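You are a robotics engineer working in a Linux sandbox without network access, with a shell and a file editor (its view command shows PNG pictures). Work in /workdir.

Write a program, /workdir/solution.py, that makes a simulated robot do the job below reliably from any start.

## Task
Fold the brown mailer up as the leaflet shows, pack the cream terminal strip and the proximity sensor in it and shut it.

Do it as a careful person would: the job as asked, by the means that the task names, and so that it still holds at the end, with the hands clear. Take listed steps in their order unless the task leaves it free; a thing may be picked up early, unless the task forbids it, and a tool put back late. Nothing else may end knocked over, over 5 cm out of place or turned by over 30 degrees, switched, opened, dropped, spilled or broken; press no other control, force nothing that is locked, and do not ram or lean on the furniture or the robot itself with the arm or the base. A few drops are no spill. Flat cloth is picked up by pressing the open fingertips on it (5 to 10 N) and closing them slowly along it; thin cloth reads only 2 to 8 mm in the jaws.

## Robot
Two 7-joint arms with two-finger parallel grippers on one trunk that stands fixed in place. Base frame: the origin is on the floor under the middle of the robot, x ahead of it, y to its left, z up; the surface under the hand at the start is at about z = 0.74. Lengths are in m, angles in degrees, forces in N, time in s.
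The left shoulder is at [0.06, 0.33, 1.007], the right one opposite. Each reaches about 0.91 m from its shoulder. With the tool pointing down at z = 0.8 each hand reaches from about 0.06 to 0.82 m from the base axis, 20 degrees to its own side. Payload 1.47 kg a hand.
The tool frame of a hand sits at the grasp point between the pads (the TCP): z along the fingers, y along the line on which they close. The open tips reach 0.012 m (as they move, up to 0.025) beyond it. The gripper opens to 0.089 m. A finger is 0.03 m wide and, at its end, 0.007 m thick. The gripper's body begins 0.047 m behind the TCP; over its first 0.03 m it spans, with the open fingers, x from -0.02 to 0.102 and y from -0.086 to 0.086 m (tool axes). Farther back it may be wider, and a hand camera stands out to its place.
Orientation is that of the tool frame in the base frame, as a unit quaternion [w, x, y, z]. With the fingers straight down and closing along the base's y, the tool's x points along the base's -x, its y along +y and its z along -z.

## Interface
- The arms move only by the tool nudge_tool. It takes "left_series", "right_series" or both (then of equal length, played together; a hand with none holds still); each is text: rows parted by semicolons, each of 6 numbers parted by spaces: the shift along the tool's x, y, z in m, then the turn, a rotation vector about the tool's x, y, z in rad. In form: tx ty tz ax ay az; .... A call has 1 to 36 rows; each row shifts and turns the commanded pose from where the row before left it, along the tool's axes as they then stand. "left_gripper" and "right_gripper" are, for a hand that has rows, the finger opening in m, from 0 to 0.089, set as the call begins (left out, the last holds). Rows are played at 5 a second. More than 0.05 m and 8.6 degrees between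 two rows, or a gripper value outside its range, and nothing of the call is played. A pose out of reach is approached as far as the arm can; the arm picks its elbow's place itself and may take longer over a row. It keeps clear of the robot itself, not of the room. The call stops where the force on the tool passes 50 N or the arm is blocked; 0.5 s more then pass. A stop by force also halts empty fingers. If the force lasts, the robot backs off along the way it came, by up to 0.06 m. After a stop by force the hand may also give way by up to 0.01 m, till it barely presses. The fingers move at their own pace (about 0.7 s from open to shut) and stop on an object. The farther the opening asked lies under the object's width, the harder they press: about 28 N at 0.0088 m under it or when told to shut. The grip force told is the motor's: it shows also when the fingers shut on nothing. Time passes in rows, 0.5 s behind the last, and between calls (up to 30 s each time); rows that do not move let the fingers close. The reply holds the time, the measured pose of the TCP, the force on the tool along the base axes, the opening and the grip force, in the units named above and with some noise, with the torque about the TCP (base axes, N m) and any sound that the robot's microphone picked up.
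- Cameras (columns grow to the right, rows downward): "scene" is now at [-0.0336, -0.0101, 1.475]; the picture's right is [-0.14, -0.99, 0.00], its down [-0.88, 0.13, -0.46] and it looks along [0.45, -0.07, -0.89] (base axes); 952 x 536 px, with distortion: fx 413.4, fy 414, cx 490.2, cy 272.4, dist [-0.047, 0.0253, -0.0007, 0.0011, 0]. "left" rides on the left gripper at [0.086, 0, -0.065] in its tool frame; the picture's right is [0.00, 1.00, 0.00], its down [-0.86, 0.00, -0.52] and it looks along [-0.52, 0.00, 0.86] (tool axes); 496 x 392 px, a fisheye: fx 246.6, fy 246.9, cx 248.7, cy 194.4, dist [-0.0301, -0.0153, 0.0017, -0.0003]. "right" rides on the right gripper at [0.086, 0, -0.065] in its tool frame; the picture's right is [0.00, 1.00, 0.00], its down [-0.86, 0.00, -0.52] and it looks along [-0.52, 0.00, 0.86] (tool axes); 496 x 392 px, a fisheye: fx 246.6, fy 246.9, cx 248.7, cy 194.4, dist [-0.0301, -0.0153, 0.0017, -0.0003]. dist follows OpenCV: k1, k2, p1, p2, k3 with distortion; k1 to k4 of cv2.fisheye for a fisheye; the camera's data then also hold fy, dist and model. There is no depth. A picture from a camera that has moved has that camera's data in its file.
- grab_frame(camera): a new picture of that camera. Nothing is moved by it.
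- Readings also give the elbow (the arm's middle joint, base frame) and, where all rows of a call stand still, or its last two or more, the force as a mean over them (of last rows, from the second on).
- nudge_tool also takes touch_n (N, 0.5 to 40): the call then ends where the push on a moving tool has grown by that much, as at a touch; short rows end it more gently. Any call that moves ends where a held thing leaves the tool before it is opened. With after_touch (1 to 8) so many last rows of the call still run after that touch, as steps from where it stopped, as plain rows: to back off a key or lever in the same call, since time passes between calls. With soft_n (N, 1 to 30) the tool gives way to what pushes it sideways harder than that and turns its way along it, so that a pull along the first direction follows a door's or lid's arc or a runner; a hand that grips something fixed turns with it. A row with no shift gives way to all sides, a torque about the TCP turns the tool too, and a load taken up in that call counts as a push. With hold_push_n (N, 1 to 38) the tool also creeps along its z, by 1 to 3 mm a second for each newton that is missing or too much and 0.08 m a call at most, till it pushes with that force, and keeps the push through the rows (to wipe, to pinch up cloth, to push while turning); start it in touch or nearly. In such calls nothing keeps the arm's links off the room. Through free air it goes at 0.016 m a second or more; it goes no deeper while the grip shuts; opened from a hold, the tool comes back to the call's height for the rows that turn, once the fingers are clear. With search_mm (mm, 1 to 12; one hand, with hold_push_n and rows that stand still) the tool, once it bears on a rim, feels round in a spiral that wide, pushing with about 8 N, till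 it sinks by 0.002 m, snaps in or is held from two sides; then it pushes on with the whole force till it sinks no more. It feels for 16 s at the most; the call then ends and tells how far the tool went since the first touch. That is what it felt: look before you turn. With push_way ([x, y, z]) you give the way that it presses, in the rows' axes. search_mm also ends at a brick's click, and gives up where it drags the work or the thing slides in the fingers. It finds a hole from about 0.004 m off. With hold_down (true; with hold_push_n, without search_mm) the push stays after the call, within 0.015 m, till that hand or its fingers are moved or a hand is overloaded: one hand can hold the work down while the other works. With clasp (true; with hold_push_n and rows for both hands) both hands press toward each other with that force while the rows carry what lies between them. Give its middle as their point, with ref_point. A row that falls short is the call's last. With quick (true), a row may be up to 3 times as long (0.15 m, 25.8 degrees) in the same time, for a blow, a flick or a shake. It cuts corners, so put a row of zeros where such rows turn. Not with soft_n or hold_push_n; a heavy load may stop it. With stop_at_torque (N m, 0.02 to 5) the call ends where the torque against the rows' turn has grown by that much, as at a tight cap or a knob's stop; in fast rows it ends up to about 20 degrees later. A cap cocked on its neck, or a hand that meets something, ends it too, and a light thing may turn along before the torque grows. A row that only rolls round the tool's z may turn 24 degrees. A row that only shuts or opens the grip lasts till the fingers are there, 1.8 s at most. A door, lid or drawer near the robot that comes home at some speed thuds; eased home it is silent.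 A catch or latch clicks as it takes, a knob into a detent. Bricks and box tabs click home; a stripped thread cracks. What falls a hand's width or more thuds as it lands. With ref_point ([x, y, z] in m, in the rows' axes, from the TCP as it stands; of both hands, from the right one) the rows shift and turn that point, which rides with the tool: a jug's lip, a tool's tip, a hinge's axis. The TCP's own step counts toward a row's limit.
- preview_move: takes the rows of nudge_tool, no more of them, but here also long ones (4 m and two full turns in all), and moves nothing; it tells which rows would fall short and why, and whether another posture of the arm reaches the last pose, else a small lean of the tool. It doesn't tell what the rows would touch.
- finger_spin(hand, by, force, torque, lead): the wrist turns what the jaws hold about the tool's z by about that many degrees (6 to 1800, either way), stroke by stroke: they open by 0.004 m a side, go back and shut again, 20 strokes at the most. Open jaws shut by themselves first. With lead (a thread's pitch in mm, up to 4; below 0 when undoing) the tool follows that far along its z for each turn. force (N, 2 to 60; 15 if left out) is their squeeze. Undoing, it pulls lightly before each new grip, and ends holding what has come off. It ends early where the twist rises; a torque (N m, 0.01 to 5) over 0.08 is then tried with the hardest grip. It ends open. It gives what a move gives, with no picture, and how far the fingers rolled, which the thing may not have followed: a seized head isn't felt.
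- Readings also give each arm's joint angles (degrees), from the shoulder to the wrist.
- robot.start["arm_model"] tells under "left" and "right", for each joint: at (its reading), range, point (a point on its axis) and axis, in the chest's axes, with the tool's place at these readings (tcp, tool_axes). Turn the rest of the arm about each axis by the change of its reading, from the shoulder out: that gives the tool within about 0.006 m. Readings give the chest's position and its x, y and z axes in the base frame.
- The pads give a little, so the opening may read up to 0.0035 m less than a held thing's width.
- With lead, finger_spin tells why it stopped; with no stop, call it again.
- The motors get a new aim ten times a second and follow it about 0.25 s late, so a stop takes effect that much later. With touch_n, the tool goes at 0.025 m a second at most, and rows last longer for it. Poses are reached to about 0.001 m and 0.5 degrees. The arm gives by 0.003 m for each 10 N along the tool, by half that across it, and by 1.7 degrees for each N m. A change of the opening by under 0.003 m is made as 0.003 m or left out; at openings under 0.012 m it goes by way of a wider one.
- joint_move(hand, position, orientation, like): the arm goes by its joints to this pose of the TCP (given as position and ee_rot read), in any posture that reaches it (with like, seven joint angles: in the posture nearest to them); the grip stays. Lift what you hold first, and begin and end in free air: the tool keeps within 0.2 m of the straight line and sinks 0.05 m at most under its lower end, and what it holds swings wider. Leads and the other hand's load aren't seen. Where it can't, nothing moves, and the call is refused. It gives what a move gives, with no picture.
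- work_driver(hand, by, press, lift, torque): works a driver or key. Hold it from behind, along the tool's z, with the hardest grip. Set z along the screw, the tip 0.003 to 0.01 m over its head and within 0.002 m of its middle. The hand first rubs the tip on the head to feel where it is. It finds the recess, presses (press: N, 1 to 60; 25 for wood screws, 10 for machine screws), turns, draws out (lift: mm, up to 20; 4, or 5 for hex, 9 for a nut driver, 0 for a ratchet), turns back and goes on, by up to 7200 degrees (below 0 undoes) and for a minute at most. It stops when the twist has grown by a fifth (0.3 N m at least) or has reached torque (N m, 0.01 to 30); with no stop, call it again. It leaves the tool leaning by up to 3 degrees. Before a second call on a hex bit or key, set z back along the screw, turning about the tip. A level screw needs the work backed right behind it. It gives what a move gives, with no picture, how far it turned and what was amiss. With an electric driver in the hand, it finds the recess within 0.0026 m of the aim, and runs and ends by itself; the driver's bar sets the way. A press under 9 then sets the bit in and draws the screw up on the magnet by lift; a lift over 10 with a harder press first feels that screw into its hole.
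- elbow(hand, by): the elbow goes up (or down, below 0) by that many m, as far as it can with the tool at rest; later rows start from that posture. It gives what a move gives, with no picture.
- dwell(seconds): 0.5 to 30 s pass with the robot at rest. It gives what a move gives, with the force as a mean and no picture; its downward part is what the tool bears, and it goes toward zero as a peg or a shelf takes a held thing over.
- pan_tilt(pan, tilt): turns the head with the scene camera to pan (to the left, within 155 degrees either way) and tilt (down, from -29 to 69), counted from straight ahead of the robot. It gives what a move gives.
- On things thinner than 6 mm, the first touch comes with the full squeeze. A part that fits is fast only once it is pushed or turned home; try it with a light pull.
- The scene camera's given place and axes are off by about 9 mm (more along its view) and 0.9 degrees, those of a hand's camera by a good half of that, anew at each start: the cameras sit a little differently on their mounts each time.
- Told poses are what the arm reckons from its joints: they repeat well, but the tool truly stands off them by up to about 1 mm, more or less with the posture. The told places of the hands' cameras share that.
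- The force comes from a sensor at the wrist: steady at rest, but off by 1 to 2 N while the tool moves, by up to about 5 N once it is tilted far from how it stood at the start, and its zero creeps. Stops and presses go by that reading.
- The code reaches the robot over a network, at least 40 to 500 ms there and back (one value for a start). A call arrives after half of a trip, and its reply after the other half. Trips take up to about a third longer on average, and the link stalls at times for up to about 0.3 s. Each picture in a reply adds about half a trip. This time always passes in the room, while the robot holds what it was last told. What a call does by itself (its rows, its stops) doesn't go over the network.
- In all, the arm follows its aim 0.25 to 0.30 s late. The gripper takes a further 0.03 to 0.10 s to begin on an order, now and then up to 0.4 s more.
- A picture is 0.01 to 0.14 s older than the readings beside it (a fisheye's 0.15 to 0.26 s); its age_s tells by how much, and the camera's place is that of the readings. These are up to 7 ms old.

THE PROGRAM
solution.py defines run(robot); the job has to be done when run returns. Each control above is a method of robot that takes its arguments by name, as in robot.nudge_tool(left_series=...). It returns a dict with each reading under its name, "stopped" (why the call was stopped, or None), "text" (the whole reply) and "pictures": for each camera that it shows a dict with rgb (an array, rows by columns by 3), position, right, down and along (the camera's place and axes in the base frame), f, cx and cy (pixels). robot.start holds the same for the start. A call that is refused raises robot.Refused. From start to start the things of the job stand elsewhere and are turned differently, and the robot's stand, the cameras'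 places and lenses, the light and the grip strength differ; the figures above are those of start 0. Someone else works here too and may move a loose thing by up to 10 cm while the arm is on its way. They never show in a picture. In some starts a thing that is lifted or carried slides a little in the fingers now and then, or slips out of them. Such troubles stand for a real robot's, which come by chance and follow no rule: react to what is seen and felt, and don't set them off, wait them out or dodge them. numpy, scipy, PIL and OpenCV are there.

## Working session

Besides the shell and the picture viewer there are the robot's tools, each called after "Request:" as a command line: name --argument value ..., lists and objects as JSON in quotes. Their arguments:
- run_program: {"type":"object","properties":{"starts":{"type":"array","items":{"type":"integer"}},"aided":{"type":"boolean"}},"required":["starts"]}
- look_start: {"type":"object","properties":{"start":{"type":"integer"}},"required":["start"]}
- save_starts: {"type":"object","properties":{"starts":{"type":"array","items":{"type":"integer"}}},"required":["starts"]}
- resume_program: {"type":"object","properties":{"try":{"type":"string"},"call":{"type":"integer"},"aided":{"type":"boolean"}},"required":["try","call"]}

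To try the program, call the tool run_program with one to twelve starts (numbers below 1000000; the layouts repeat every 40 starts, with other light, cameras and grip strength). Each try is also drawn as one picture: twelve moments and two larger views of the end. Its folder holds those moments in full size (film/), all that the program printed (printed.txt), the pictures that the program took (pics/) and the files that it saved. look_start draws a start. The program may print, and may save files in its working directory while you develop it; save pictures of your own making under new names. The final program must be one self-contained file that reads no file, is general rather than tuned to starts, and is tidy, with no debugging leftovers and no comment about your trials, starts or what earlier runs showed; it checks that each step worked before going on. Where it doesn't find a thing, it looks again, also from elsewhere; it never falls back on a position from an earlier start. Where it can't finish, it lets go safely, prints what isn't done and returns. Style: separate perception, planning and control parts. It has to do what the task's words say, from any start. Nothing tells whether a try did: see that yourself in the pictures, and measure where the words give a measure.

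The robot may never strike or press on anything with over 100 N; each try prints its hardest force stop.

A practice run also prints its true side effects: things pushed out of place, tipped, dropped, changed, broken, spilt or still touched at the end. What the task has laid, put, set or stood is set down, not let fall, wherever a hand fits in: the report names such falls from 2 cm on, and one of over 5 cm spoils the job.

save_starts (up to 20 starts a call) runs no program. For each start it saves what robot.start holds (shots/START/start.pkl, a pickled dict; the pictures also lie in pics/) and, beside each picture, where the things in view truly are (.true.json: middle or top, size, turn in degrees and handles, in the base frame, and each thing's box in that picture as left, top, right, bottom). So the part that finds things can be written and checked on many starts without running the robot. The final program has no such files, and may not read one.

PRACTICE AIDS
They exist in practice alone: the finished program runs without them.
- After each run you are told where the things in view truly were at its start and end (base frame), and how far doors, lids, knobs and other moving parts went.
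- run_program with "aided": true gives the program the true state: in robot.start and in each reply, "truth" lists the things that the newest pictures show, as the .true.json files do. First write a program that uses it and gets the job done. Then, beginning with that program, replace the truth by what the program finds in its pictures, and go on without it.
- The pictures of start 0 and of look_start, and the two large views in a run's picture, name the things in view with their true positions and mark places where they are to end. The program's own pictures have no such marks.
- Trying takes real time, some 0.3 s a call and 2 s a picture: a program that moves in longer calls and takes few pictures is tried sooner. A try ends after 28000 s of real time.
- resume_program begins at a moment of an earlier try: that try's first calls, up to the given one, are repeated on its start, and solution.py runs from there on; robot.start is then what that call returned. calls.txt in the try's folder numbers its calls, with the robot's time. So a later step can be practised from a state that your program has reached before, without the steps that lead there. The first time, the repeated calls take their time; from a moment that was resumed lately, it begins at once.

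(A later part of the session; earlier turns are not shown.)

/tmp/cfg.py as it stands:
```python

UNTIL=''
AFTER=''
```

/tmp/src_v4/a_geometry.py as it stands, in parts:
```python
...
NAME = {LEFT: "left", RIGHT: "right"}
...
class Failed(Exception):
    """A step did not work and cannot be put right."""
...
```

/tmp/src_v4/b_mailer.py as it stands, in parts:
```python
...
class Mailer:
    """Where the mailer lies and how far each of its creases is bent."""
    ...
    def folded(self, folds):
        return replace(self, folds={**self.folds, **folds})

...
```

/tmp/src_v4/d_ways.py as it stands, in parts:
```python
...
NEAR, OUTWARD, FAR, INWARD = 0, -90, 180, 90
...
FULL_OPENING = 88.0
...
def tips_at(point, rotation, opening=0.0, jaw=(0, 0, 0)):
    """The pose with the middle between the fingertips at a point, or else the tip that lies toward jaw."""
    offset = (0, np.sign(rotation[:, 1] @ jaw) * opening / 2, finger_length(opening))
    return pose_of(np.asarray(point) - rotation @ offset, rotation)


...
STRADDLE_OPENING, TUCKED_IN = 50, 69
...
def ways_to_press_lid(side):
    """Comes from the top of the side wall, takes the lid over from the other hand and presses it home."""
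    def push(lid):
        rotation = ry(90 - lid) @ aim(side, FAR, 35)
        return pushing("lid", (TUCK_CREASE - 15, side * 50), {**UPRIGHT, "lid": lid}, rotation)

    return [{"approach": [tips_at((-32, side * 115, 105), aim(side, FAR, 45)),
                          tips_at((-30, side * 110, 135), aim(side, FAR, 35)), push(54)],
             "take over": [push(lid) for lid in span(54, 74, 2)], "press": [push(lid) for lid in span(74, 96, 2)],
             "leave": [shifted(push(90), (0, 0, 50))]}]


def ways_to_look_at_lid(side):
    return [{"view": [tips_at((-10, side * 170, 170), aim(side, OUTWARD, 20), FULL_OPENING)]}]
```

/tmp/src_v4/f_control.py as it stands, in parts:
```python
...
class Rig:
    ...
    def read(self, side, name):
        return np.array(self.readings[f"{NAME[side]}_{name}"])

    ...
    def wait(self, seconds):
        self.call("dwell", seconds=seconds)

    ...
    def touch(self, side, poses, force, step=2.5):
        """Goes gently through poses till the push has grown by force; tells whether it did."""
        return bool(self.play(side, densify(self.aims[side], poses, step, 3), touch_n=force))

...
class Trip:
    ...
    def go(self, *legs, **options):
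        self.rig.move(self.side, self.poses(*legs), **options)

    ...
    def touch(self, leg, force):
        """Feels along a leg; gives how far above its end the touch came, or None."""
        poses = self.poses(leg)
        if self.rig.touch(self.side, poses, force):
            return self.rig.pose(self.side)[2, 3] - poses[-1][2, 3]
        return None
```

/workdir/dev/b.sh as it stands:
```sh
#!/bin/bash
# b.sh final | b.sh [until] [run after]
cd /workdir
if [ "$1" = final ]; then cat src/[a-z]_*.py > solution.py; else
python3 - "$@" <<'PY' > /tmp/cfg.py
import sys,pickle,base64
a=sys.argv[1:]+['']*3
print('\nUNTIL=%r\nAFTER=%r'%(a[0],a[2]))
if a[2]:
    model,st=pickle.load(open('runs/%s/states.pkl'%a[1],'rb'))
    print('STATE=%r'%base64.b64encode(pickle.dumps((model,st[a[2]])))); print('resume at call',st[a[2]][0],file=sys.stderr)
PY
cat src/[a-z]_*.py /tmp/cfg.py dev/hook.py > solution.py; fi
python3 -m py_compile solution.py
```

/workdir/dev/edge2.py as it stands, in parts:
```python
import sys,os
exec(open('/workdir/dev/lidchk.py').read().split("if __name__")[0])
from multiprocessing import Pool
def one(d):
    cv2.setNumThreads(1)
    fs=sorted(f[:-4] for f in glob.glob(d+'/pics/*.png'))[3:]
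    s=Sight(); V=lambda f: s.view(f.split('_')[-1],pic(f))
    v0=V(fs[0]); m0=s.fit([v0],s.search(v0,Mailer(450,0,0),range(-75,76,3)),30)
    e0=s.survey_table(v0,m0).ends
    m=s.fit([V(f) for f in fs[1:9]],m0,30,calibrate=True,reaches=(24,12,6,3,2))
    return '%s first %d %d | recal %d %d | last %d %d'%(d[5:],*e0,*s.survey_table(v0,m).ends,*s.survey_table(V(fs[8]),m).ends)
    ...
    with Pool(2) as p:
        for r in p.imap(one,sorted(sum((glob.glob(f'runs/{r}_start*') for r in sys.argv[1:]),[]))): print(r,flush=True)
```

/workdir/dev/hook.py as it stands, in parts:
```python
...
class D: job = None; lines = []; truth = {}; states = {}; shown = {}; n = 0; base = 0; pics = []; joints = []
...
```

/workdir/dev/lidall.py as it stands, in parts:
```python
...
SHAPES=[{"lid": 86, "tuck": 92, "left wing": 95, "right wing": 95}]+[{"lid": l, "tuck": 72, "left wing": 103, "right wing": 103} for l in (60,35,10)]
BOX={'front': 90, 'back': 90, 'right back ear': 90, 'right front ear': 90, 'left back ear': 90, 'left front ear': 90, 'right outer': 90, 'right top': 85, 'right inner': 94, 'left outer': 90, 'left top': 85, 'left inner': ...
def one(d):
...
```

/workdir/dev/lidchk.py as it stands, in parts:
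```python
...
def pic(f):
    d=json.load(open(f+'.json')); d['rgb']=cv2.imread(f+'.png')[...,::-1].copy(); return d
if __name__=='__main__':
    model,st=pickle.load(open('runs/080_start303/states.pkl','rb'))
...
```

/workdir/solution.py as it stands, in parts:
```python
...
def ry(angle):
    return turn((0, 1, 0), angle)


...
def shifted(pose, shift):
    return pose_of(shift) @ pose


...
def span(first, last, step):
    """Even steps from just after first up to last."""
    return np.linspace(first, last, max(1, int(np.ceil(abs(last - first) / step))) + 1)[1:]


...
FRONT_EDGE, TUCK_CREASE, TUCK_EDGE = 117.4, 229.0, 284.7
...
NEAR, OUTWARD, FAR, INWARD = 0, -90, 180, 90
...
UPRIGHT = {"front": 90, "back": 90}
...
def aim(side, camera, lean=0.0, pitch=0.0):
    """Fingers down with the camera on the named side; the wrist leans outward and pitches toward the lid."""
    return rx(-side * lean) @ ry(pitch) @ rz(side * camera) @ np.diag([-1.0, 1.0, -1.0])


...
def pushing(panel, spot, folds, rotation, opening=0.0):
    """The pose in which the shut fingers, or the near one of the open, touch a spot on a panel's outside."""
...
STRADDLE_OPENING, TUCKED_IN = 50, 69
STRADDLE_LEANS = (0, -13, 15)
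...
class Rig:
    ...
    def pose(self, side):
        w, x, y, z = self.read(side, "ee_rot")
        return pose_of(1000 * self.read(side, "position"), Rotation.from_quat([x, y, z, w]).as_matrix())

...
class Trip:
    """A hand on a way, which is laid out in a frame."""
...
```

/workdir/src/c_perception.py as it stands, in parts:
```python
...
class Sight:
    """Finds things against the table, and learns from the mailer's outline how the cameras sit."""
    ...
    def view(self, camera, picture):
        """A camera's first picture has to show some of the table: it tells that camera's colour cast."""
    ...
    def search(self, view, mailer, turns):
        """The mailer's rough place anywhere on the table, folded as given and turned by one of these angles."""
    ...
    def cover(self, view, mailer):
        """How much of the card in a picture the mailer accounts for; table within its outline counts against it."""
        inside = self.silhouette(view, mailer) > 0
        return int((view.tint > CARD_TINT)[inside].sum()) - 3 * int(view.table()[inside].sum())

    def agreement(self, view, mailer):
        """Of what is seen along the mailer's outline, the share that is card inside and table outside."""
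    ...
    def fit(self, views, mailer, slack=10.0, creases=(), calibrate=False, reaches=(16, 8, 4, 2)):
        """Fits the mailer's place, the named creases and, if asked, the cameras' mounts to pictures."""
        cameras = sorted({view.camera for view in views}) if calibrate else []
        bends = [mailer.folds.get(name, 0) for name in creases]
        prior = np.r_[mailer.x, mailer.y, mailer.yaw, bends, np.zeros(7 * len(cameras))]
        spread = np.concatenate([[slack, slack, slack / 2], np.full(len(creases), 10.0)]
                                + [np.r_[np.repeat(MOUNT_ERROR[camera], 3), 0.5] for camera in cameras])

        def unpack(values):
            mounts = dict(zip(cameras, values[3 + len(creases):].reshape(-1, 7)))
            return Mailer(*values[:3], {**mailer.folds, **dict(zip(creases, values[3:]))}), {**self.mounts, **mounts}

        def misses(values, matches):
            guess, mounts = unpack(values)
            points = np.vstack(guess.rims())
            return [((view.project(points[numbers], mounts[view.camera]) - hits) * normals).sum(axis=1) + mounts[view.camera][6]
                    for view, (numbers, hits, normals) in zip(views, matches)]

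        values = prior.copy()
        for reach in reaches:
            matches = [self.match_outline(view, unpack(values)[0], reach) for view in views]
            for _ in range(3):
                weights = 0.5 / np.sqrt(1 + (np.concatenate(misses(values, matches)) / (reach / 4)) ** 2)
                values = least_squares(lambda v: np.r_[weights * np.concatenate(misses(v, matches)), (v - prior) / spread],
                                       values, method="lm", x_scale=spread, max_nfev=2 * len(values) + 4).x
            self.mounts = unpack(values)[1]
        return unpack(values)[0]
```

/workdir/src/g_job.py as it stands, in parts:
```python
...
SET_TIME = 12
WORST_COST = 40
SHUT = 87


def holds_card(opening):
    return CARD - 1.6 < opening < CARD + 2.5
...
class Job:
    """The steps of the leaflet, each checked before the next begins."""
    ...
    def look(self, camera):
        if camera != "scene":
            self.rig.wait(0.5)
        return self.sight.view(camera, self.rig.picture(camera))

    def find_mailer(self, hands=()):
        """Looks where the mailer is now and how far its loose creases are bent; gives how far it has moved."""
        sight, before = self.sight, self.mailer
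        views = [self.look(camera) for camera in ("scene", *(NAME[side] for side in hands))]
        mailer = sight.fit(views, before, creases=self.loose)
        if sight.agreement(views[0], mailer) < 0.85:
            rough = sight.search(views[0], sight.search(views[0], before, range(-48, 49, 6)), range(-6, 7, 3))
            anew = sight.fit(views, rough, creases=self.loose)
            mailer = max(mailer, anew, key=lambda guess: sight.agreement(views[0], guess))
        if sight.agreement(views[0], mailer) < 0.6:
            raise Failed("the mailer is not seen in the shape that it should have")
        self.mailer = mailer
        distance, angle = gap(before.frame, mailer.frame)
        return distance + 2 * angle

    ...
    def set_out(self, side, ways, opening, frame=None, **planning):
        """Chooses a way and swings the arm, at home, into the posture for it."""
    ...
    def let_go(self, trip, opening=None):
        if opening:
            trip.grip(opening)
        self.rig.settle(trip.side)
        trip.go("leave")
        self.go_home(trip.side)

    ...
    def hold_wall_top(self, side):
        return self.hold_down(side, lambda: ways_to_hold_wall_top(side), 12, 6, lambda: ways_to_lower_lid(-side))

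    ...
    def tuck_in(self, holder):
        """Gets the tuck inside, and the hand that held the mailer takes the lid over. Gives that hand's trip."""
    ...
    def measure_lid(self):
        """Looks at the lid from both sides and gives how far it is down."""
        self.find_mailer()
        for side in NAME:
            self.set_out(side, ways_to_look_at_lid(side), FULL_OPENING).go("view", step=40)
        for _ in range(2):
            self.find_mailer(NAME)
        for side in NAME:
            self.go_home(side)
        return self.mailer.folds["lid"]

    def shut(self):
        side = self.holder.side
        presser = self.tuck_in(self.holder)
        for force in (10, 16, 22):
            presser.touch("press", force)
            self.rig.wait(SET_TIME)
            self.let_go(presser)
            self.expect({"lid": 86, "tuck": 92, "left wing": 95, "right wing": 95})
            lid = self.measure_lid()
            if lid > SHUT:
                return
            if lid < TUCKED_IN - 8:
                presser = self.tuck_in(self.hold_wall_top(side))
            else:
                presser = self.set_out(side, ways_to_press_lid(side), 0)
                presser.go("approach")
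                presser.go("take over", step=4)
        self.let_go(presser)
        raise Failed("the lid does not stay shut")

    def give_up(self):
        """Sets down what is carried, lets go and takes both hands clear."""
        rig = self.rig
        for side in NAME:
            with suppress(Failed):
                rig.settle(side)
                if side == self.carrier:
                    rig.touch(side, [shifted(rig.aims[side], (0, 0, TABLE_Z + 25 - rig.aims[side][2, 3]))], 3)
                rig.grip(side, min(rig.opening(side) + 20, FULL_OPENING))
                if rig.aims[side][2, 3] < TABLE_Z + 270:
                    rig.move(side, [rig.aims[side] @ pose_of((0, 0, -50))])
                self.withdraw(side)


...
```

```bash
cd /workdir; python3 - <<'E'
def sub(f,a,b):
    s=open(f).read(); assert s.count(a)==1,(f,a,s.count(a)); open(f,'w').write(s.replace(a,b))
sub('src/c_perception.py','''            self.mounts = unpack(values)[1]
        return unpack(values)[0]
''','''            self.mounts = unpack(values)[1]
        return unpack(values)[0]

    def locate(self, views, guess, creases):
        """Fits the mailer near a guess or, if the first picture does not bear that out, wherever it is found."""
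        first, mailer = views[0], self.fit(views, guess, creases=creases)
        if self.agreement(first, mailer) >= 0.85:
            return mailer
        rough = self.search(first, self.search(first, guess, range(-48, 49, 6)), range(-6, 7, 3))
        return max(mailer, self.fit(views, rough, creases=creases), key=lambda fit: self.agreement(first, fit))
''')
sub('src/g_job.py','''    def find_mailer(self, hands=()):
        """Looks where the mailer is now and how far its loose creases are bent; gives how far it has moved."""
        sight, before = self.sight, self.mailer
        views = [self.look(camera) for camera in ("scene", *(NAME[side] for side in hands))]
        mailer = sight.fit(views, before, creases=self.loose)
        if sight.agreement(views[0], mailer) < 0.85:
            rough = sight.search(views[0], sight.search(views[0], before, range(-48, 49, 6)), range(-6, 7, 3))
            anew = sight.fit(views, rough, creases=self.loose)
            mailer = max(mailer, anew, key=lambda guess: sight.agreement(views[0], guess))
''','''    def find_mailer(self, hands=(), shapes=({},)):
        """Looks where the mailer is now and how far its loose creases are bent; gives how far it has moved.

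        Of several shapes that it may have taken, the one that accounts best for the pictures counts.
        """
        sight, before = self.sight, self.mailer
        views = [self.look(camera) for camera in ("scene", *(NAME[side] for side in hands))]
        mailer = max((sight.locate(views, before.folded(folds), self.loose) for folds in shapes),
                     key=lambda fit: sum(sight.cover(view, fit) for view in views))
''')
sub('src/g_job.py','''SHUT = 87
''','''SHUT = 87
LID_SHAPES = [{"lid": lid, "tuck": tuck, "left wing": wings, "right wing": wings}
              for lid, tuck, wings in ((86, 92, 95), (60, 72, 103), (35, 72, 103), (10, 72, 103))]
''')
sub('src/g_job.py','''        """Looks at the lid from both sides and gives how far it is down."""
        self.find_mailer()
        for side in NAME:
            self.set_out(side, ways_to_look_at_lid(side), FULL_OPENING).go("view", step=40)
        for _ in range(2):
            self.find_mailer(NAME)
''','''        """Looks at the lid, which may have sprung open, from both sides and gives how far it is down."""
        self.find_mailer(shapes=LID_SHAPES)
        for side in NAME:
            self.set_out(side, ways_to_look_at_lid(side), FULL_OPENING).go("view", step=40)
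        self.find_mailer(NAME, LID_SHAPES)
        self.find_mailer(NAME)
''')
s=open('src/g_job.py').read()
a=s.index('    def shut(self):'); b=s.index('    def give_up(self):')
s=s[:a]+'''    def take_lid_again(self, side):
        """Gets a hand onto a lid that is not shut; if the tuck is out, it is tucked in anew."""
        if self.mailer.folds["lid"] < TUCKED_IN - 8:
            return self.tuck_in(self.hold_wall_top(side))
        presser = self.set_out(side, ways_to_press_lid(side), 0)
        presser.go("approach")
        presser.go("take over", step=4)
        return presser

    def shut(self):
        for again, force in enumerate((10, 13, 16, 22)):
            presser = self.take_lid_again(self.holder.side) if again else self.tuck_in(self.holder)
            presser.touch("press", force)
            self.rig.wait(SET_TIME)
            self.let_go(presser)
            if self.measure_lid() > SHUT:
                return
        raise Failed("the lid does not stay shut")

'''+s[b:]
open('src/g_job.py','w').write(s)
E
cat > dev/lidall2.py <<'E'
import sys,os
exec(open('/workdir/dev/lidchk.py').read().split("if __name__")[0])
from multiprocessing import Pool
BOX={'front': 90, 'back': 90, 'right back ear': 90, 'right front ear': 90, 'left back ear': 90, 'left front ear': 90, 'right outer': 90, 'right top': 85, 'right inner': 94, 'left outer': 90, 'left top': 85, 'left inner': 94}
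def one(d):
    cv2.setNumThreads(1)
    fs=sorted(f[:-4] for f in glob.glob(d+'/pics/*.png'))[3:]
    s=Sight(); V=lambda f: s.view(f.split('_')[-1],pic(f))
    if [f.split('_')[-1] for f in fs[-7:]]!=['scene']+2*['scene','left','right']: return d+' -'
    v=V(fs[0]); m=s.fit([v],s.search(v,Mailer(450,0,0),range(-75,76,3)),30)
    m=s.fit([V(f) for f in fs[1:9]],m,30,calibrate=True,reaches=(24,12,6,3,2))
    v=V(fs[-8]); fit=lambda g: s.fit([v],s.search(v,g,range(-9,10,3)),creases=('lid',))
    m=Mailer(450,0,7,{**BOX,'lid':2,'tuck':70,'left wing':103,'right wing':103}); m=max((fit(replace(m,y=y)) for y in (-100,0,100)),key=lambda g:s.agreement(v,g))
    j=Job.__new__(Job); j.sight,j.mailer,j.loose=s,m,('lid',); q=list(fs[-7:]); j.look=lambda c: V(q.pop(0)); out='%s %.0f %.0f %.1f'%(d[5:],m.x,m.y,m.yaw)
    for a in (((),LID_SHAPES),(NAME,LID_SHAPES),(NAME,)):
        t=time.process_time()
        try: j.find_mailer(*a)
        except Failed as f: out+=' FAILED'
        m=j.mailer; out+=' | %.0f %.0f %.1f lid %.1f t%d (%.0fs)'%(m.x,m.y,m.yaw,m.folds['lid'],m.folds['tuck'],time.process_time()-t)
    return out
if __name__=='__main__':
    ds=sorted(sum((glob.glob(f'runs/{r}_start*') for r in sys.argv[1:]),[]))
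    with Pool(2) as p:
        for r in p.imap(one,ds): print(r,flush=True)
E
export OMP_NUM_THREADS=1 OPENBLAS_NUM_THREADS=1; python3 dev/lidall2.py 078 075
```

```text
075_start241 446 -58 0.7 | 440 -58 0.5 lid 87.5 t92 (2s) | 439 -58 1.2 lid 89.7 t92 (2s) | 438 -58 1.2 lid 90.2 t92 (0s)
075_start242 414 17 11.7 | 409 16 12.2 lid 87.6 t92 (1s) | 408 15 11.4 lid 87.9 t92 (2s) | 408 15 11.4 lid 89.9 t92 (0s)
075_start244 510 1 8.2 | 502 1 7.5 lid 87.6 t92 (2s) | 502 -1 7.8 lid 88.0 t92 (2s) | 502 -1 7.8 lid 89.9 t92 (0s)
075_start247 453 -100 6.6 | 446 -101 6.3 lid 88.1 t92 (2s) | 447 -102 6.9 lid 88.2 t92 (2s) | 447 -102 7.0 lid 89.9 t92 (0s)
075_start248 431 -77 0.1 | 424 -76 0.3 lid 63.0 t72 (1s) | 424 -77 0.1 lid 88.1 t92 (2s) | 424 -77 0.2 lid 90.1 t92 (0s)
075_start249 427 -142 3.3 | 418 -147 -0.9 lid 87.4 t92 (2s) | 418 -148 -0.8 lid 90.0 t92 (2s) | 418 -148 -0.8 lid 91.7 t92 (0s)
075_start250 472 14 11.4 | 465 13 12.8 lid 87.7 t92 (2s) | 465 12 12.4 lid 88.0 t92 (2s) | 465 12 12.4 lid 90.1 t92 (0s)
075_start252 471 -26 7.1 | 464 -25 7.7 lid 87.9 t92 (2s) | 464 -25 7.0 lid 90.1 t92 (2s) | 464 -25 7.1 lid 92.2 t92 (0s)
075_start253 477 -61 2.2 | 472 -59 2.7 lid 87.8 t92 (2s) | 471 -59 2.2 lid 88.4 t92 (2s) | 471 -59 2.2 lid 90.5 t92 (0s)
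075_start255 421 58 9.1 | 416 58 9.5 lid 87.9 t92 (2s) | 416 57 8.6 lid 89.0 t92 (2s) | 416 57 8.6 lid 91.7 t92 (0s)
075_start257 436 -87 5.9 | 433 -87 5.9 lid 87.7 t92 (2s) | 433 -89 6.2 lid 89.6 t92 (2s) | 433 -89 6.2 lid 91.4 t92 (0s)
075_start261 447 -86 2.3 | 440 -86 2.3 lid 87.8 t92 (2s) | 440 -87 1.8 lid 89.8 t92 (2s) | 440 -87 1.8 lid 92.0 t92 (0s)
078_start264 476 -29 8.2 | 465 -31 7.5 lid 87.6 t92 (2s) | 465 -32 6.8 lid 90.5 t92 (2s) | 465 -32 6.8 lid 92.4 t92 (0s)
078_start267 427 -13 4.0 | 421 -13 4.6 lid 87.5 t92 (2s) | 421 -14 3.8 lid 90.5 t92 (2s) | 421 -14 3.8 lid 92.8 t92 (0s)
078_start269 517 0 8.2 | 509 0 8.1 lid 87.7 t92 (2s) | 508 -1 8.2 lid 87.8 t92 (2s) | 508 -1 8.3 lid 89.7 t92 (0s)
078_start275 426 76 9.5 | 421 74 9.1 lid 87.5 t92 (2s) | 420 74 9.3 lid 88.1 t92 (2s) | 420 74 9.3 lid 90.1 t92 (0s)
078_start276 456 -32 8.0 | 451 -32 8.4 lid 87.6 t92 (2s) | 450 -32 7.6 lid 90.0 t92 (2s) | 450 -32 7.6 lid 91.6 t92 (0s)
078_start278 461 -16 5.6 | 456 -15 5.7 lid 87.5 t92 (2s) | 455 -16 5.6 lid 88.1 t92 (2s) | 455 -16 5.6 lid 89.9 t92 (0s)
078_start285 442 -46 3.3 | 438 -46 3.5 lid 87.6 t92 (1s) | 437 -46 3.8 lid 90.1 t92 (2s) | 437 -46 3.9 lid 91.9 t92 (0s)
078_start286 432 20 6.1 | 429 20 5.9 lid 87.7 t92 (2s) | 428 20 5.7 lid 88.0 t92 (2s) | 428 20 5.7 lid 90.1 t92 (0s)
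078_start291 416 61 8.2 | 411 60 8.5 lid 87.5 t92 (2s) | 411 59 8.9 lid 88.1 t92 (2s) | 411 59 8.9 lid 89.8 t92 (0s)
runs/078_start296 -
078_start300 428 -44 5.9 | 421 -44 6.1 lid 87.7 t92 (1s) | 421 -45 6.4 lid 88.2 t92 (2s) | 421 -45 6.5 lid 90.5 t92 (0s)
078_start303 449 108 13.4 | 443 147 13.5 lid 86.0 t92 (2s) | 440 145 13.2 lid 37.7 t72 (2s) | 440 145 13.2 lid 37.6 t72 (0s)
```

```bash
cd /workdir; awk '/== fold_flaps/,0' runs/080_start303/log.txt | cut -c1-170 | tail -48; cat > dev/sab_lid.py <<'E'

_init2 = Job.__init__
def init2(self, robot):
    _init2(self, robot)
    side = min(NAME, key=lambda s: self.rig.pose(s)[2, 3])
    self.holder = Trip(self.rig, side, {}, self.mailer.frame)
Job.__init__ = init2
_low = ways_to_lower_lid
def ways_to_lower_lid(side, start=0, leans=STRADDLE_LEANS):
    if getattr(D, 'sabotaged', False): return _low(side, start, leans)
    D.sabotaged = True
    def way(lean):
        def push(lid, tuck, radius=43):
            rotation = ry(10 + 0.62 * max(0, tuck - 90) - 0.9 * lid) @ aim(side, OUTWARD, lean)
            return pushing("tuck", (TUCK_CREASE + radius, side * 25), {**UPRIGHT, "lid": lid, "tuck": tuck}, rotation, STRADDLE_OPENING)
        last = push(TUCKED_IN, 80, 38)
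        return {"approach": [shifted(push(start, 55), (0, 0, 50)), push(start, 55)],
                "bend": [push(start, tuck) for tuck in span(55, 80, 4)],
                "lower": [push(lid, 80, 43 - max(0, lid - 64)) for lid in span(start, TUCKED_IN, 2.5)],
                "leave": [shifted(last, (-10, 0, 10)), shifted(last, (-48, side * 20, 75))]}
    return [way(lean) for lean in leans]
E
dev/b.sh "" 080_start303 fold_flaps; cat dev/sab_lid.py >> solution.py; python3 -m py_compile solution.py
```

```text
325   814s swing                      r join p[-106.8 -291.8  302.7] o24.5 f[0.6 0.3 0.2] T(445 107 z1 y11.0 t0) 
326   816s set_out                    r nudg p[-107.1 -292.2  302.3] o0.0 f[ 0.3 -0.1  0. ] T(445 107 z1 y11.0 t0) 
327   818s approach                   r nudg p[-33.  -86.8 129. ] o0.0 f[0.6 0.1 0.2] T(445 107 z1 y11.0 t0) 
328    FIND 446.5 107.2 11.0 moved 3.1 err(1.5 0.2 -0.0) ag 1.00 cpu 0.3 lid=1 T(445 107 z1 y11.0 t0)
329   820s approach/approach          r nudg p[-33.4 -87.4  81.5] o0.0 f[0.2 0.1 0.6] T(445 107 z1 y11.0 t0) 
330   822s hold_down/touch            r nudg p[-33.  -87.4  69.6] o0.0 f[0.3 0.3 1.4] T(445 107 z1 y11.0 t0) STOP stopped in row 8 (right hand): the force on the tool cha
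331   823s hold_down                  r nudg p[-32.9 -86.7  68.3] o0.0 f[-3.7 -0.7 11.4] T(445 107 z1 y11.0 t0) 
332    FIND 446.6 107.3 11.2 moved 0.6 err(1.6 0.3 0.2) ag 1.00 cpu 0.3 lid=1 T(445 107 z1 y11.0 t0)
333   825s let_go                     l nudg p[ 53.4  46.9 123.5] o23.6 f[0.  0.7 0. ] T(445 107 z0 y11.0 t0) lid=-2 lw=158 
334   827s let_go/leave               l nudg p[ 56.  159.9 145.2] o23.6 f[ 0.7  0.4 -0.3] T(445 108 z0 y11.0 t0) lw=104 
335   830s go_home                    l nudg p[ 36.2 245.4 314.4] o23.6 f[ 0.7  0.3 -0.6] T(445 108 z0 y11.0 t0) 
== done fold_flaps call 335 T(445 108 z0 y11.0 t0) F=90 B=90 lfe=90 rfe=90 lbe=90 rbe=90 lo=90 ro=90 lt=83 rt=88 li=96 ri=92 lw=104 rw=104 tuck=72
== shut ()
336    FIND 446.9 107.4 11.1 moved 0.5 err(1.9 -0.6 0.1) ag 1.00 cpu 0.3 lid=-0 T(445 108 z0 y11.0 t0)
       PLAN left way 0 cost 5.2 [-58. -16.  29. 114.   4.  89.  70.] cpu 1.0
337   836s swing                      l join p[ 13.3 387.  295.2] o23.6 f[ 0.4  0.5 -0.5] T(445 108 z0 y11.0 t0) 
338   837s set_out                    l nudg p[ 13.3 386.9 297.5] o49.6 f[ 0.4  0.4 -0.6] T(445 108 z0 y11.0 t0) 
339   842s lower_lid/approach         l nudg p[ 46.6  23.4 196.8] o49.6 f[ 0.3  0.5 -0.3] T(445 108 z0 y11.0 t0) 
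340   846s lower_lid/bend             l nudg p[ 38.4  23.7 147.7] o50.0 f[-0.5  0.8  2.1] T(445 108 z0 y11.0 t0) lid=1 tuck=112 
341   852s lower_lid/lower            l nudg p[-26.1  24.5  81.1] o50.3 f[ 0.2 -1.1  1. ] T(445 108 z0 y11.0 t0) B=91 lid=61 tuck=115 
342   852s tuck_in                    r nudg p[-33.8 -87.4  77.2] o0.0 f[0.3 0.  0.6] T(446 108 z0 y11.0 t0) 
343   855s tuck_in/approach           r nudg p[-19.2 -50.8 116.3] o0.0 f[ 0.5 -0.1  0.6] T(447 108 z0 y11.0 t0) tuck=113 strip(446 132 z11 y-169 t0) 
344   858s tuck_in/take over          r nudg p[-33.2 -50.9  90.4] o0.0 f[ 2.  -0.1  5.3] T(448 107 z0 y10.0 t0) lid=75 sensor(459 85 z15 y9 t0) 
345   859s let_go                     l nudg p[-27.8  24.3  82.4] o62.1 f[ 1.  -0.8  1.3] T(446 107 z0 y11.0 t0) F=87 tuck=107 
346   861s let_go/leave               l nudg p[-75.2  44.6 157.6] o62.1 f[ 0.3  0.  -0.5] T(442 107 z0 y11.0 t0) F=89 lid=77 tuck=99 strip(440 131 z11 y-169 t0) sensor(45
347   863s go_home                    l nudg p[124.5 386.9 304.5] o62.1 f[0.5 0.1 0. ] T(442 107 z0 y11.0 t0) 
348   868s shut/press                 r nudg p[-38.8 -50.3  64.8] o0.0 f[0.3 0.  3.6] T(441 107 z0 y11.0 t0) lid=91 tuck=88 STOP stopped in row 19 (right hand): the force
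349   880s shut                       r dwel p[-38.8 -50.3  64.8] o0.0 f[0.6 0.1 3.4] T(441 107 z0 y11.0 t0) 
350   882s let_go/leave               r nudg p[-37.7 -50.3 116.7] o0.0 f[0.3 0.  0.2] T(441 107 z0 y11.0 t0) 
351   884s go_home                    r nudg p[-112.7 -310.   299.9] o0.0 f[0.8 0.1 0.3] T(441 107 z0 y11.0 t0) 
352    FIND 440.1 106.2 11.2 moved 7.2 err(-0.9 -0.8 0.2) ag 1.00 cpu 0.3 lid=88 T(441 107 z0 y11.0 t0)
       PLAN left way 0 cost 0.2 [-13. -16. -15. 119.  15.  83.  71.] cpu 0.1
353   887s swing                      l join p[ 45.8 339.1 301.2] o62.1 f[ 0.4  0.  -0.4] T(441 107 z0 y11.0 t0) 
354   889s set_out                    l nudg p[ 45.8 341.8 308.6] o88.1 f[ 0.5  0.3 -0.3] T(441 107 z0 y11.0 t0) 
355   890s measure_lid/view           l nudg p[ -9.8 169.2 170.4] o88.1 f[ 0.   0.1 -0.3] T(441 107 z0 y11.0 t0) 
       PLAN right way 0 cost 0.3 [ 14. -24. -12. 126.  15.  81.  79.] cpu 0.1
356   893s swing                      r join p[-109.  -343.2  297.1] o0.0 f[0.5 0.2 0.3] T(441 107 z0 y11.0 t0) 
357   895s set_out                    r nudg p[-109.  -347.2  308.2] o88.1 f[0.6 0.4 0.3] T(441 107 z0 y11.0 t0) 
358   897s measure_lid/view           r nudg p[  -9.6 -168.6  170.4] o88.1 f[0.9 0.3 0.4] T(441 107 z0 y11.0 t0) 
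360   898s look                       r dwel p[ -10.2 -168.9  170.1] o88.1 f[0.5 0.4 0.2] T(441 107 z0 y11.0 t0) 
362   899s look                       r dwel p[ -10.2 -168.9  170.1] o88.1 f[0.5 0.2 0.5] T(441 107 z0 y11.0 t0) 
363    FIND 441.3 105.7 10.4 moved 3.0 err(0.3 -1.3 -0.6) ag 1.00 cpu 0.5 lid=90 T(441 107 z0 y11.0 t0)
365   901s look                       r dwel p[  -8.8 -168.2  170.1] o88.1 f[0.9 0.2 0.4] T(441 107 z0 y11.0 t0) 
367   902s look                       r dwel p[  -8.8 -168.2  170.1] o88.1 f[0.6 0.3 0.5] T(441 107 z0 y11.0 t0) 
368    FIND 441.4 105.7 10.4 moved 0.1 err(0.4 -1.3 -0.6) ag 1.00 cpu 0.5 lid=92 T(441 107 z0 y11.0 t0)
369   905s go_home                    l nudg p[ 41.7 341.5 307.2] o88.1 f[ 0.4  0.2 -0.6] T(441 107 z0 y11.0 t0) 
370   907s go_home                    r nudg p[-104.2 -347.4  309.1] o88.1 f[ 0.7 -0.1  0. ] T(441 107 z0 y11.0 t0) 
== done shut call 370 T(441 107 z0 y11.0 t0) F=89 B=91 lfe=90 rfe=90 lbe=90 rbe=90 lo=90 ro=90 lt=84 rt=88 li=96 ri=92 lid=91 lw=103 rw=103 tuck=88resume at call 335
```

Request:
resume_program --try "080_start303" --call 335 --aided true

```text
start 303: the program ran to its end; ended at 1002 s after 79 calls; force stops 0; side effects: none; picture: runs/084_start303/film.png
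truly, at the start (base frame, m): brown mailer middle [0.381, 0.003, 0.741], turned -93.0 degrees; cream terminal strip middle [0.362, 0.389, 0.748], turned -164.0 degrees; brown mailer inside top [0.385, 0.003, 0.743], turned -93.0 degrees; proximity sensor middle [0.364, -0.311, 0.752], turned -115.0 degrees; brown mailer left wall top middle [0.388, 0.163, 0.741], turned to 0.0 degrees (shut 90.0, open 0.0); brown mailer left inner wall middle [0.39, 0.197, 0.741], turned to 0.0 degrees (shut 90.0, open 0.0); brown mailer left outer wall middle [0.387, 0.128, 0.741], turned to -0.0 degrees (shut 90.0, open 0.0); brown mailer left back ear middle [0.473, 0.114, 0.741], turned to 0.0 degrees (shut 90.0, open 0.0); brown mailer right inner wall middle [0.372, -0.191, 0.741], turned to 0.0 degrees (shut 90.0, open 0.0); brown mailer right wall top middle [0.374, -0.156, 0.741], turned to 0.0 degrees (shut 90.0, open 0.0); brown mailer right outer wall middle [0.376, -0.121, 0.741], turned to -0.0 degrees (shut 90.0, open 0.0); brown mailer right back ear middle [0.463, -0.115, 0.741], turned to 0.0 degrees (shut 90.0, open 0.0); brown mailer left front ear middle [0.3, 0.122, 0.741], turned to -0.0 degrees (shut 90.0, open 0.0); brown mailer left lid wing middle [0.56, 0.101, 0.741], turned to 0.0 degrees (shut 90.0, open 0.0); brown mailer right lid wing middle [0.551, -0.109, 0.741], turned to 0.0 degrees (shut 90.0, open 0.0); brown mailer back wall middle [0.469, 0.0, 0.741], turned to -0.0 degrees (shut 90.0, open 0.0)
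truly, at the end (base frame, m): grey t-shirt middle [0.557, 0.517, 0.784], its own corners (two of the hem, then the upper outer ends) [[0.565, 0.423, 0.744], [0.538, 0.528, 0.742], [0.686, 0.437, 0.752], [0.497, 0.448, 0.741]], the middle of its top edge [0.589, 0.628, 0.744], 12% lying open; brown mailer left wall top middle [0.44, 0.239, 0.805], turned to 84.2 degrees (shut 90.0, open 0.0); brown mailer left outer wall middle [0.44, 0.242, 0.773], turned to 89.6 degrees (shut 90.0, open 0.0); brown mailer left inner wall middle [0.441, 0.235, 0.774], turned to 95.1 degrees (shut 90.0, open 0.0); yellow cloth middle [0.516, -0.429, 0.757], its own corners [[0.617, -0.404, 0.748], [0.596, -0.484, 0.741], [0.464, -0.465, 0.741], [0.467, -0.329, 0.741]], 29% lying open; brown mailer lid middle [0.454, 0.15, 0.802], turned to 91.5 degrees (shut 90.0, open 0.0); brown mailer right wall top middle [0.467, 0.06, 0.805], turned to 87.7 degrees (shut 90.0, open 0.0); brown mailer back wall middle [0.509, 0.158, 0.773], turned to 90.9 degrees (shut 90.0, open 0.0); brown mailer front wall middle [0.397, 0.141, 0.773], turned to 89.4 degrees (shut 90.0, open 0.0); brown mailer right outer wall middle [0.467, 0.057, 0.773], turned to 89.6 degrees (shut 90.0, open 0.0); brown mailer right inner wall middle [0.466, 0.064, 0.774], turned to 91.7 degrees (shut 90.0, open 0.0); folded grey t-shirt middle [0.403, 0.781, 0.769], turned -89.0 degrees
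truly, parts that move: brown mailer left wall top turns from 90 (shut) to 0 (open) degrees: 0 at the start, 0 to 99.6 on the way, 84.2 at the end; brown mailer left inner wall turns from 90 (shut) to 0 (open) degrees: 0 at the start, 0 to 109.3 on the way, 95.1 at the end; brown mailer left outer wall turns from 90 (shut) to 0 (open) degrees: -0 at the start, -0 to 90.4 on the way, 89.6 at the end; brown mailer left back ear turns from 90 (shut) to 0 (open) degrees: 0 at the start, -3.7 to 138.2 on the way, 89.5 at the end; brown mailer right inner wall turns from 90 (shut) to 0 (open) degrees: 0 at the start, 0 to 108.4 on the way, 91.7 at the end; brown mailer right wall top turns from 90 (shut) to 0 (open) degrees: 0 at the start, 0 to 98.9 on the way, 87.7 at the end; brown mailer right outer wall turns from 90 (shut) to 0 (open) degrees: -0 at the start, -0 to 90.4 on the way, 89.6 at the end; brown mailer right back ear turns from 90 (shut) to 0 (open) degrees: 0 at the start, -3.7 to 133.5 on the way, 89.5 at the end
The mailer is folded, packed and shut.
```

```bash
cd /workdir; cut -c1-180 runs/084_start303/log.txt | grep -v "look  \|swing\|set_out\|go_home"
```

```text
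== shut ()
336    FIND 447.4 106.9 10.9 moved 1.5 err(1.4 -0.1 -0.1) ag 1.00 cpu 0.3 lid=-0 T(446 107 z0 y11.0 t0) F=90 B=90 rfe=90 rbe=90 ro=90 lt=84 rt=88 ri=92 lw=104 rw=104 tuck=72 strip(
       PLAN left way 1 cost 27.5 [-56. -18.  30. 117.  -7.  84.  73.] cpu 0.8
339   843s lower_lid/approach         l nudg p[ 48.1  23.9 201.4] o49.6 f[ 0.1  0.2 -0.6] T(446 107 z0 y11.0 t0) 
340   845s lower_lid/bend             l nudg p[ 38.6  24.6 183.8] o50.0 f[0.  0.2 0.2] T(446 107 z0 y11.0 t0) tuck=78 
341   852s lower_lid/lower            l nudg p[-55.9  24.6  96.3] o50.8 f[-2.8  0.   2.9] T(448 108 z0 y11.0 t0) lfe=90 lid=64 tuck=83 
342   853s tuck_in                    r nudg p[-33.3 -87.4  77.7] o0.0 f[0.5 0.1 0.4] T(455 109 z0 y9.0 t0) lid=61 tuck=80 strip(453 132 z11 y-171 t0) sensor(467 87 z15 y9 t0) 
343   856s tuck_in/approach           r nudg p[-20.5 -49.4 116.8] o0.0 f[ 0.6 -0.6  0.4] T(460 146 z0 y6.0 t0) lid=53 tuck=75 strip(459 173 z11 y-175 t0) sensor(467 128 z15 y13 t0)
344   858s tuck_in/take over          r nudg p[-35.8 -50.   87.7] o0.0 f[0.5 0.  0.8] T(460 146 z0 y6.0 t0) 
345   860s let_go                     l nudg p[-56.9  23.9  96.8] o62.1 f[0.3 0.3 0.1] T(460 146 z0 y6.0 t0) lid=50 
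346   862s let_go/leave               l nudg p[-104.6   45.   169.4] o62.1 f[ 0.5  0.  -0.5] T(460 146 z0 y6.0 t0) B=91 lid=34 tuck=72 
348   870s shut/press                 r nudg p[-39.4 -49.8  67.1] o0.0 f[-0.6 -0.4  1.9] T(460 148 z0 y6.0 t0) STOP stopped in row 18 (right hand): the force on the tool change
349   883s shut                       r dwel p[-39.4 -49.8  67. ] o0.0 f[0.4 0.2 0.4] T(460 148 z0 y6.0 t0) 
350   884s let_go/leave               r nudg p[-38.2 -50.4 117.6] o0.0 f[0.5 0.  0.6] T(460 148 z0 y6.0 t0) 
352    FIND 461.4 148.6 5.6 moved 54.5 err(1.4 0.6 -0.4) ag 1.00 cpu 1.8 lid=36 T(460 148 z0 y6.0 t0)
       PLAN left way 0 cost 0.2 [-12. -15. -16. 117.  14.  85.  66.] cpu 0.1
356   896s measure_lid/view           l nudg p[-10.4 169.7 169.5] o88.1 f[ 0.4  0.6 -0.4] T(460 148 z0 y6.0 t0) 
       PLAN right way 0 cost 0.3 [ 19. -26. -16. 127.  13.  78.  86.] cpu 0.1
359   902s measure_lid/view           r nudg p[  -9.9 -169.8  169.6] o87.6 f[0.5 0.1 0.4] T(460 148 z0 y6.0 t0) 
364    FIND 459.3 146.9 5.3 moved 3.4 err(-0.7 -1.1 -0.7) ag 1.00 cpu 1.9 lid=35 T(460 148 z0 y6.0 t0)
369    FIND 459.2 146.9 5.2 moved 0.2 err(-0.8 -1.1 -0.8) ag 1.00 cpu 0.4 lid=35 T(460 148 z0 y6.0 t0)
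       PLAN right way 0 cost 3.7 [ 10. -23. -16. 132.  39.  81. -19.] cpu 1.8
374   923s approach                   r nudg p[-32.  -88.5 129.1] o0.0 f[0.8 0.1 0.4] T(460 148 z0 y6.0 t0) 
375    FIND 461.4 148.5 5.6 moved 3.5 err(1.4 0.5 -0.4) ag 1.00 cpu 0.3 lid=36 T(460 148 z0 y6.0 t0)
376   925s approach/approach          r nudg p[-32.1 -88.8  81.2] o0.0 f[0.5 0.3 0.3] T(460 148 z0 y6.0 t0) 
377   926s hold_down/touch            r nudg p[-31.7 -88.7  69.6] o0.0 f[0.5 0.1 1.4] T(460 148 z0 y6.0 t0) STOP stopped in row 7 (right hand): the force on the tool changed
378   928s hold_down                  r nudg p[-31.7 -87.5  68.3] o0.0 f[-4.  -1.6 12.7] T(460 148 z0 y6.0 t0) 
379    FIND 461.5 148.5 5.7 moved 0.2 err(1.5 0.5 -0.3) ag 1.00 cpu 0.3 lid=36 T(460 148 z0 y6.0 t0)
380    FIND 461.5 148.5 5.7 moved 0.1 err(1.5 0.5 -0.3) ag 1.00 cpu 0.3 lid=36 T(460 148 z0 y6.0 t0)
       PLAN left way 1 cost 2.7 [-38. -26.  12. 134.  -0.  50.  72.] cpu 0.7
383   938s lower_lid/approach         l nudg p[-20.   26.4 173.1] o50.0 f[ 0.2  0.5 -0.1] T(460 148 z0 y6.0 t0) 
384   942s lower_lid/bend             l nudg p[ -3.1  27.  125.1] o50.3 f[-2.  -0.6  0.8] T(462 149 z0 y5.0 t0) lid=38 tuck=113 strip(461 176 z11 y-175 t0) 
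385   946s lower_lid/lower            l nudg p[-26.3  27.1  80.2] o50.3 f[-1.4  0.9  2. ] T(462 149 z0 y5.0 t0) lid=64 tuck=115 
386   946s tuck_in                    r nudg p[-31.7 -88.   76.5] o0.0 f[0.6 0.1 0.1] T(463 149 z0 y5.0 t0) 
387   949s tuck_in/approach           r nudg p[-18.9 -52.  116.1] o0.0 f[0.1 0.2 0.4] T(463 149 z0 y6.0 t0) 
388   952s tuck_in/take over          r nudg p[-32.5 -51.6  90.7] o0.0 f[2.6 0.9 5.7] T(463 149 z0 y5.0 t0) lid=75 
389   953s let_go                     l nudg p[-26.7  25.9  82.9] o62.4 f[0.1 0.6 2.5] T(461 149 z0 y6.0 t0) F=87 tuck=112 
390   954s let_go/leave               l nudg p[-78.1  45.5 156.2] o62.1 f[ 0.3  0.8 -0.6] T(454 150 z0 y9.0 t0) F=89 lid=78 tuck=99 strip(452 176 z11 y-173 t0) sensor(464 129 z15 y
392   962s shut/press                 r nudg p[-39.1 -51.   64.7] o0.0 f[ 0.7 -0.2  3.5] T(453 150 z0 y9.0 t0) lid=92 tuck=88 STOP stopped in row 20 (right hand): the force on the 
393   974s shut                       r dwel p[-39.1 -51.1  64.7] o0.0 f[-0.1  1.   3.6] T(453 150 z0 y9.0 t0) 
394   976s let_go/leave               r nudg p[-38.1 -50.3 116.7] o0.0 f[0.7 0.2 0.5] T(453 150 z0 y9.0 t0) 
396    FIND 451.2 149.0 8.7 moved 16.2 err(-1.8 -1.0 -0.3) ag 1.00 cpu 1.5 lid=87 T(453 150 z0 y9.0 t0)
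       PLAN left way 0 cost 0.2 [-22. -15.  -8. 118.  17.  85.  67.] cpu 0.1
399   984s measure_lid/view           l nudg p[-10.9 169.5 170.2] o88.1 f[ 0.2  0.4 -0.6] T(453 150 z0 y9.0 t0) 
       PLAN right way 0 cost 0.3 [ 19. -25. -17. 127.  13.  79.  83.] cpu 0.1
402   991s measure_lid/view           r nudg p[  -9.7 -171.2  169.3] o88.1 f[1.1 0.2 0.7] T(453 150 z0 y9.0 t0) 
407    FIND 453.3 148.8 8.5 moved 2.3 err(0.3 -1.2 -0.5) ag 1.00 cpu 2.1 lid=88 T(453 150 z0 y9.0 t0)
412    FIND 453.4 148.8 8.5 moved 0.1 err(0.4 -1.2 -0.5) ag 1.00 cpu 0.5 lid=90 T(453 150 z0 y9.0 t0)
== done shut call 414 T(453 150 z0 y9.0 t0) F=89 B=91 lfe=90 rfe=90 lbe=90 rbe=90 lo=90 ro=90 lt=84 rt=88 li=95 ri=92 lid=92 lw=103 rw=103 tuck=88
```

```bash
cd /workdir; python3 - <<'E'
def sub(f,a,b):
    s=open(f).read(); assert s.count(a)==1,(f,a,s.count(a)); open(f,'w').write(s.replace(a,b))
sub('src/d_ways.py','rotation = ry(90 - lid) @ aim(side, FAR, 35)','rotation = ry(min(90 - lid, 36)) @ aim(side, FAR, 35)')
sub('src/d_ways.py','''tips_at((-30, side * 110, 135), aim(side, FAR, 35)), push(54)],
             "take over": [push(lid) for lid in span(54, 74, 2)]''','''tips_at((-20, side * 115, 150), aim(side, FAR, 35)), push(44)],
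             "take over": [push(lid) for lid in span(44, 74, 2)]''')
E
dev/b.sh "" 080_start303 fold_flaps; cat dev/sab_lid.py >> solution.py; python3 -m py_compile solution.py
```

```text
resume at call 335
```

Request:
resume_program --try "080_start303" --call 335 --aided true

```text
start 303: the program ran to its end; ended at 1002 s after 79 calls; force stops 0; side effects: none; picture: runs/085_start303/film.png
truly, at the start (base frame, m): brown mailer middle [0.381, 0.003, 0.741], turned -93.0 degrees; cream terminal strip middle [0.362, 0.389, 0.748], turned -164.0 degrees; brown mailer inside top [0.385, 0.003, 0.743], turned -93.0 degrees; proximity sensor middle [0.364, -0.311, 0.752], turned -115.0 degrees; brown mailer left wall top middle [0.388, 0.163, 0.741], turned to 0.0 degrees (shut 90.0, open 0.0); brown mailer left inner wall middle [0.39, 0.197, 0.741], turned to 0.0 degrees (shut 90.0, open 0.0); brown mailer left outer wall middle [0.387, 0.128, 0.741], turned to -0.0 degrees (shut 90.0, open 0.0); brown mailer left back ear middle [0.473, 0.114, 0.741], turned to 0.0 degrees (shut 90.0, open 0.0); brown mailer right inner wall middle [0.372, -0.191, 0.741], turned to 0.0 degrees (shut 90.0, open 0.0); brown mailer right wall top middle [0.374, -0.156, 0.741], turned to 0.0 degrees (shut 90.0, open 0.0); brown mailer right outer wall middle [0.376, -0.121, 0.741], turned to -0.0 degrees (shut 90.0, open 0.0); brown mailer right back ear middle [0.463, -0.115, 0.741], turned to 0.0 degrees (shut 90.0, open 0.0); brown mailer left front ear middle [0.3, 0.122, 0.741], turned to -0.0 degrees (shut 90.0, open 0.0); brown mailer left lid wing middle [0.56, 0.101, 0.741], turned to 0.0 degrees (shut 90.0, open 0.0); brown mailer right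 lid wing middle [0.551, -0.109, 0.741], turned to 0.0 degrees (shut 90.0, open 0.0); brown mailer back wall middle [0.469, 0.0, 0.741], turned to -0.0 degrees (shut 90.0, open 0.0)
truly, at the end (base frame, m): grey t-shirt middle [0.557, 0.517, 0.784], its own corners (two of the hem, then the upper outer ends) [[0.565, 0.423, 0.744], [0.538, 0.528, 0.742], [0.686, 0.437, 0.752], [0.497, 0.448, 0.741]], the middle of its top edge [0.589, 0.628, 0.744], 12% lying open; brown mailer left wall top middle [0.437, 0.196, 0.805], turned to 84.2 degrees (shut 90.0, open 0.0); yellow cloth middle [0.516, -0.429, 0.757], its own corners [[0.617, -0.404, 0.748], [0.596, -0.484, 0.741], [0.464, -0.465, 0.741], [0.467, -0.329, 0.741]], 29% lying open; brown mailer right wall top middle [0.462, 0.018, 0.805], turned to 87.6 degrees (shut 90.0, open 0.0); brown mailer left outer wall middle [0.437, 0.2, 0.773], turned to 89.6 degrees (shut 90.0, open 0.0); brown mailer left inner wall middle [0.438, 0.192, 0.774], turned to 95.2 degrees (shut 90.0, open 0.0); brown mailer right outer wall middle [0.462, 0.014, 0.773], turned to 89.6 degrees (shut 90.0, open 0.0); brown mailer right inner wall middle [0.461, 0.021, 0.774], turned to 91.8 degrees (shut 90.0, open 0.0); brown mailer lid middle [0.45, 0.107, 0.803], turned to 91.4 degrees (shut 90.0, open 0.0); folded grey t-shirt middle [0.403, 0.781, 0.769], turned -89.0 degrees
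truly, parts that move: brown mailer left wall top turns from 90 (shut) to 0 (open) degrees: 0 at the start, 0 to 84.2 on the way, 84.2 at the end; brown mailer left inner wall turns from 90 (shut) to 0 (open) degrees: 0 at the start, 0 to 95.2 on the way, 95.2 at the end; brown mailer left outer wall turns from 90 (shut) to 0 (open) degrees: -0 at the start, -0 to 89.6 on the way, 89.6 at the end; brown mailer left back ear turns from 90 (shut) to 0 (open) degrees: 0 at the start, 0 to 0 on the way, 0 at the end; brown mailer right inner wall turns from 90 (shut) to 0 (open) degrees: 0 at the start, 0 to 91.9 on the way, 91.8 at the end; brown mailer right wall top turns from 90 (shut) to 0 (open) degrees: 0 at the start, 0 to 87.6 on the way, 87.6 at the end; brown mailer right outer wall turns from 90 (shut) to 0 (open) degrees: -0 at the start, -0 to 90.1 on the way, 89.6 at the end; brown mailer right back ear turns from 90 (shut) to 0 (open) degrees: 0 at the start, 0 to 0 on the way, 0 at the end
The mailer is folded, packed and shut.
```

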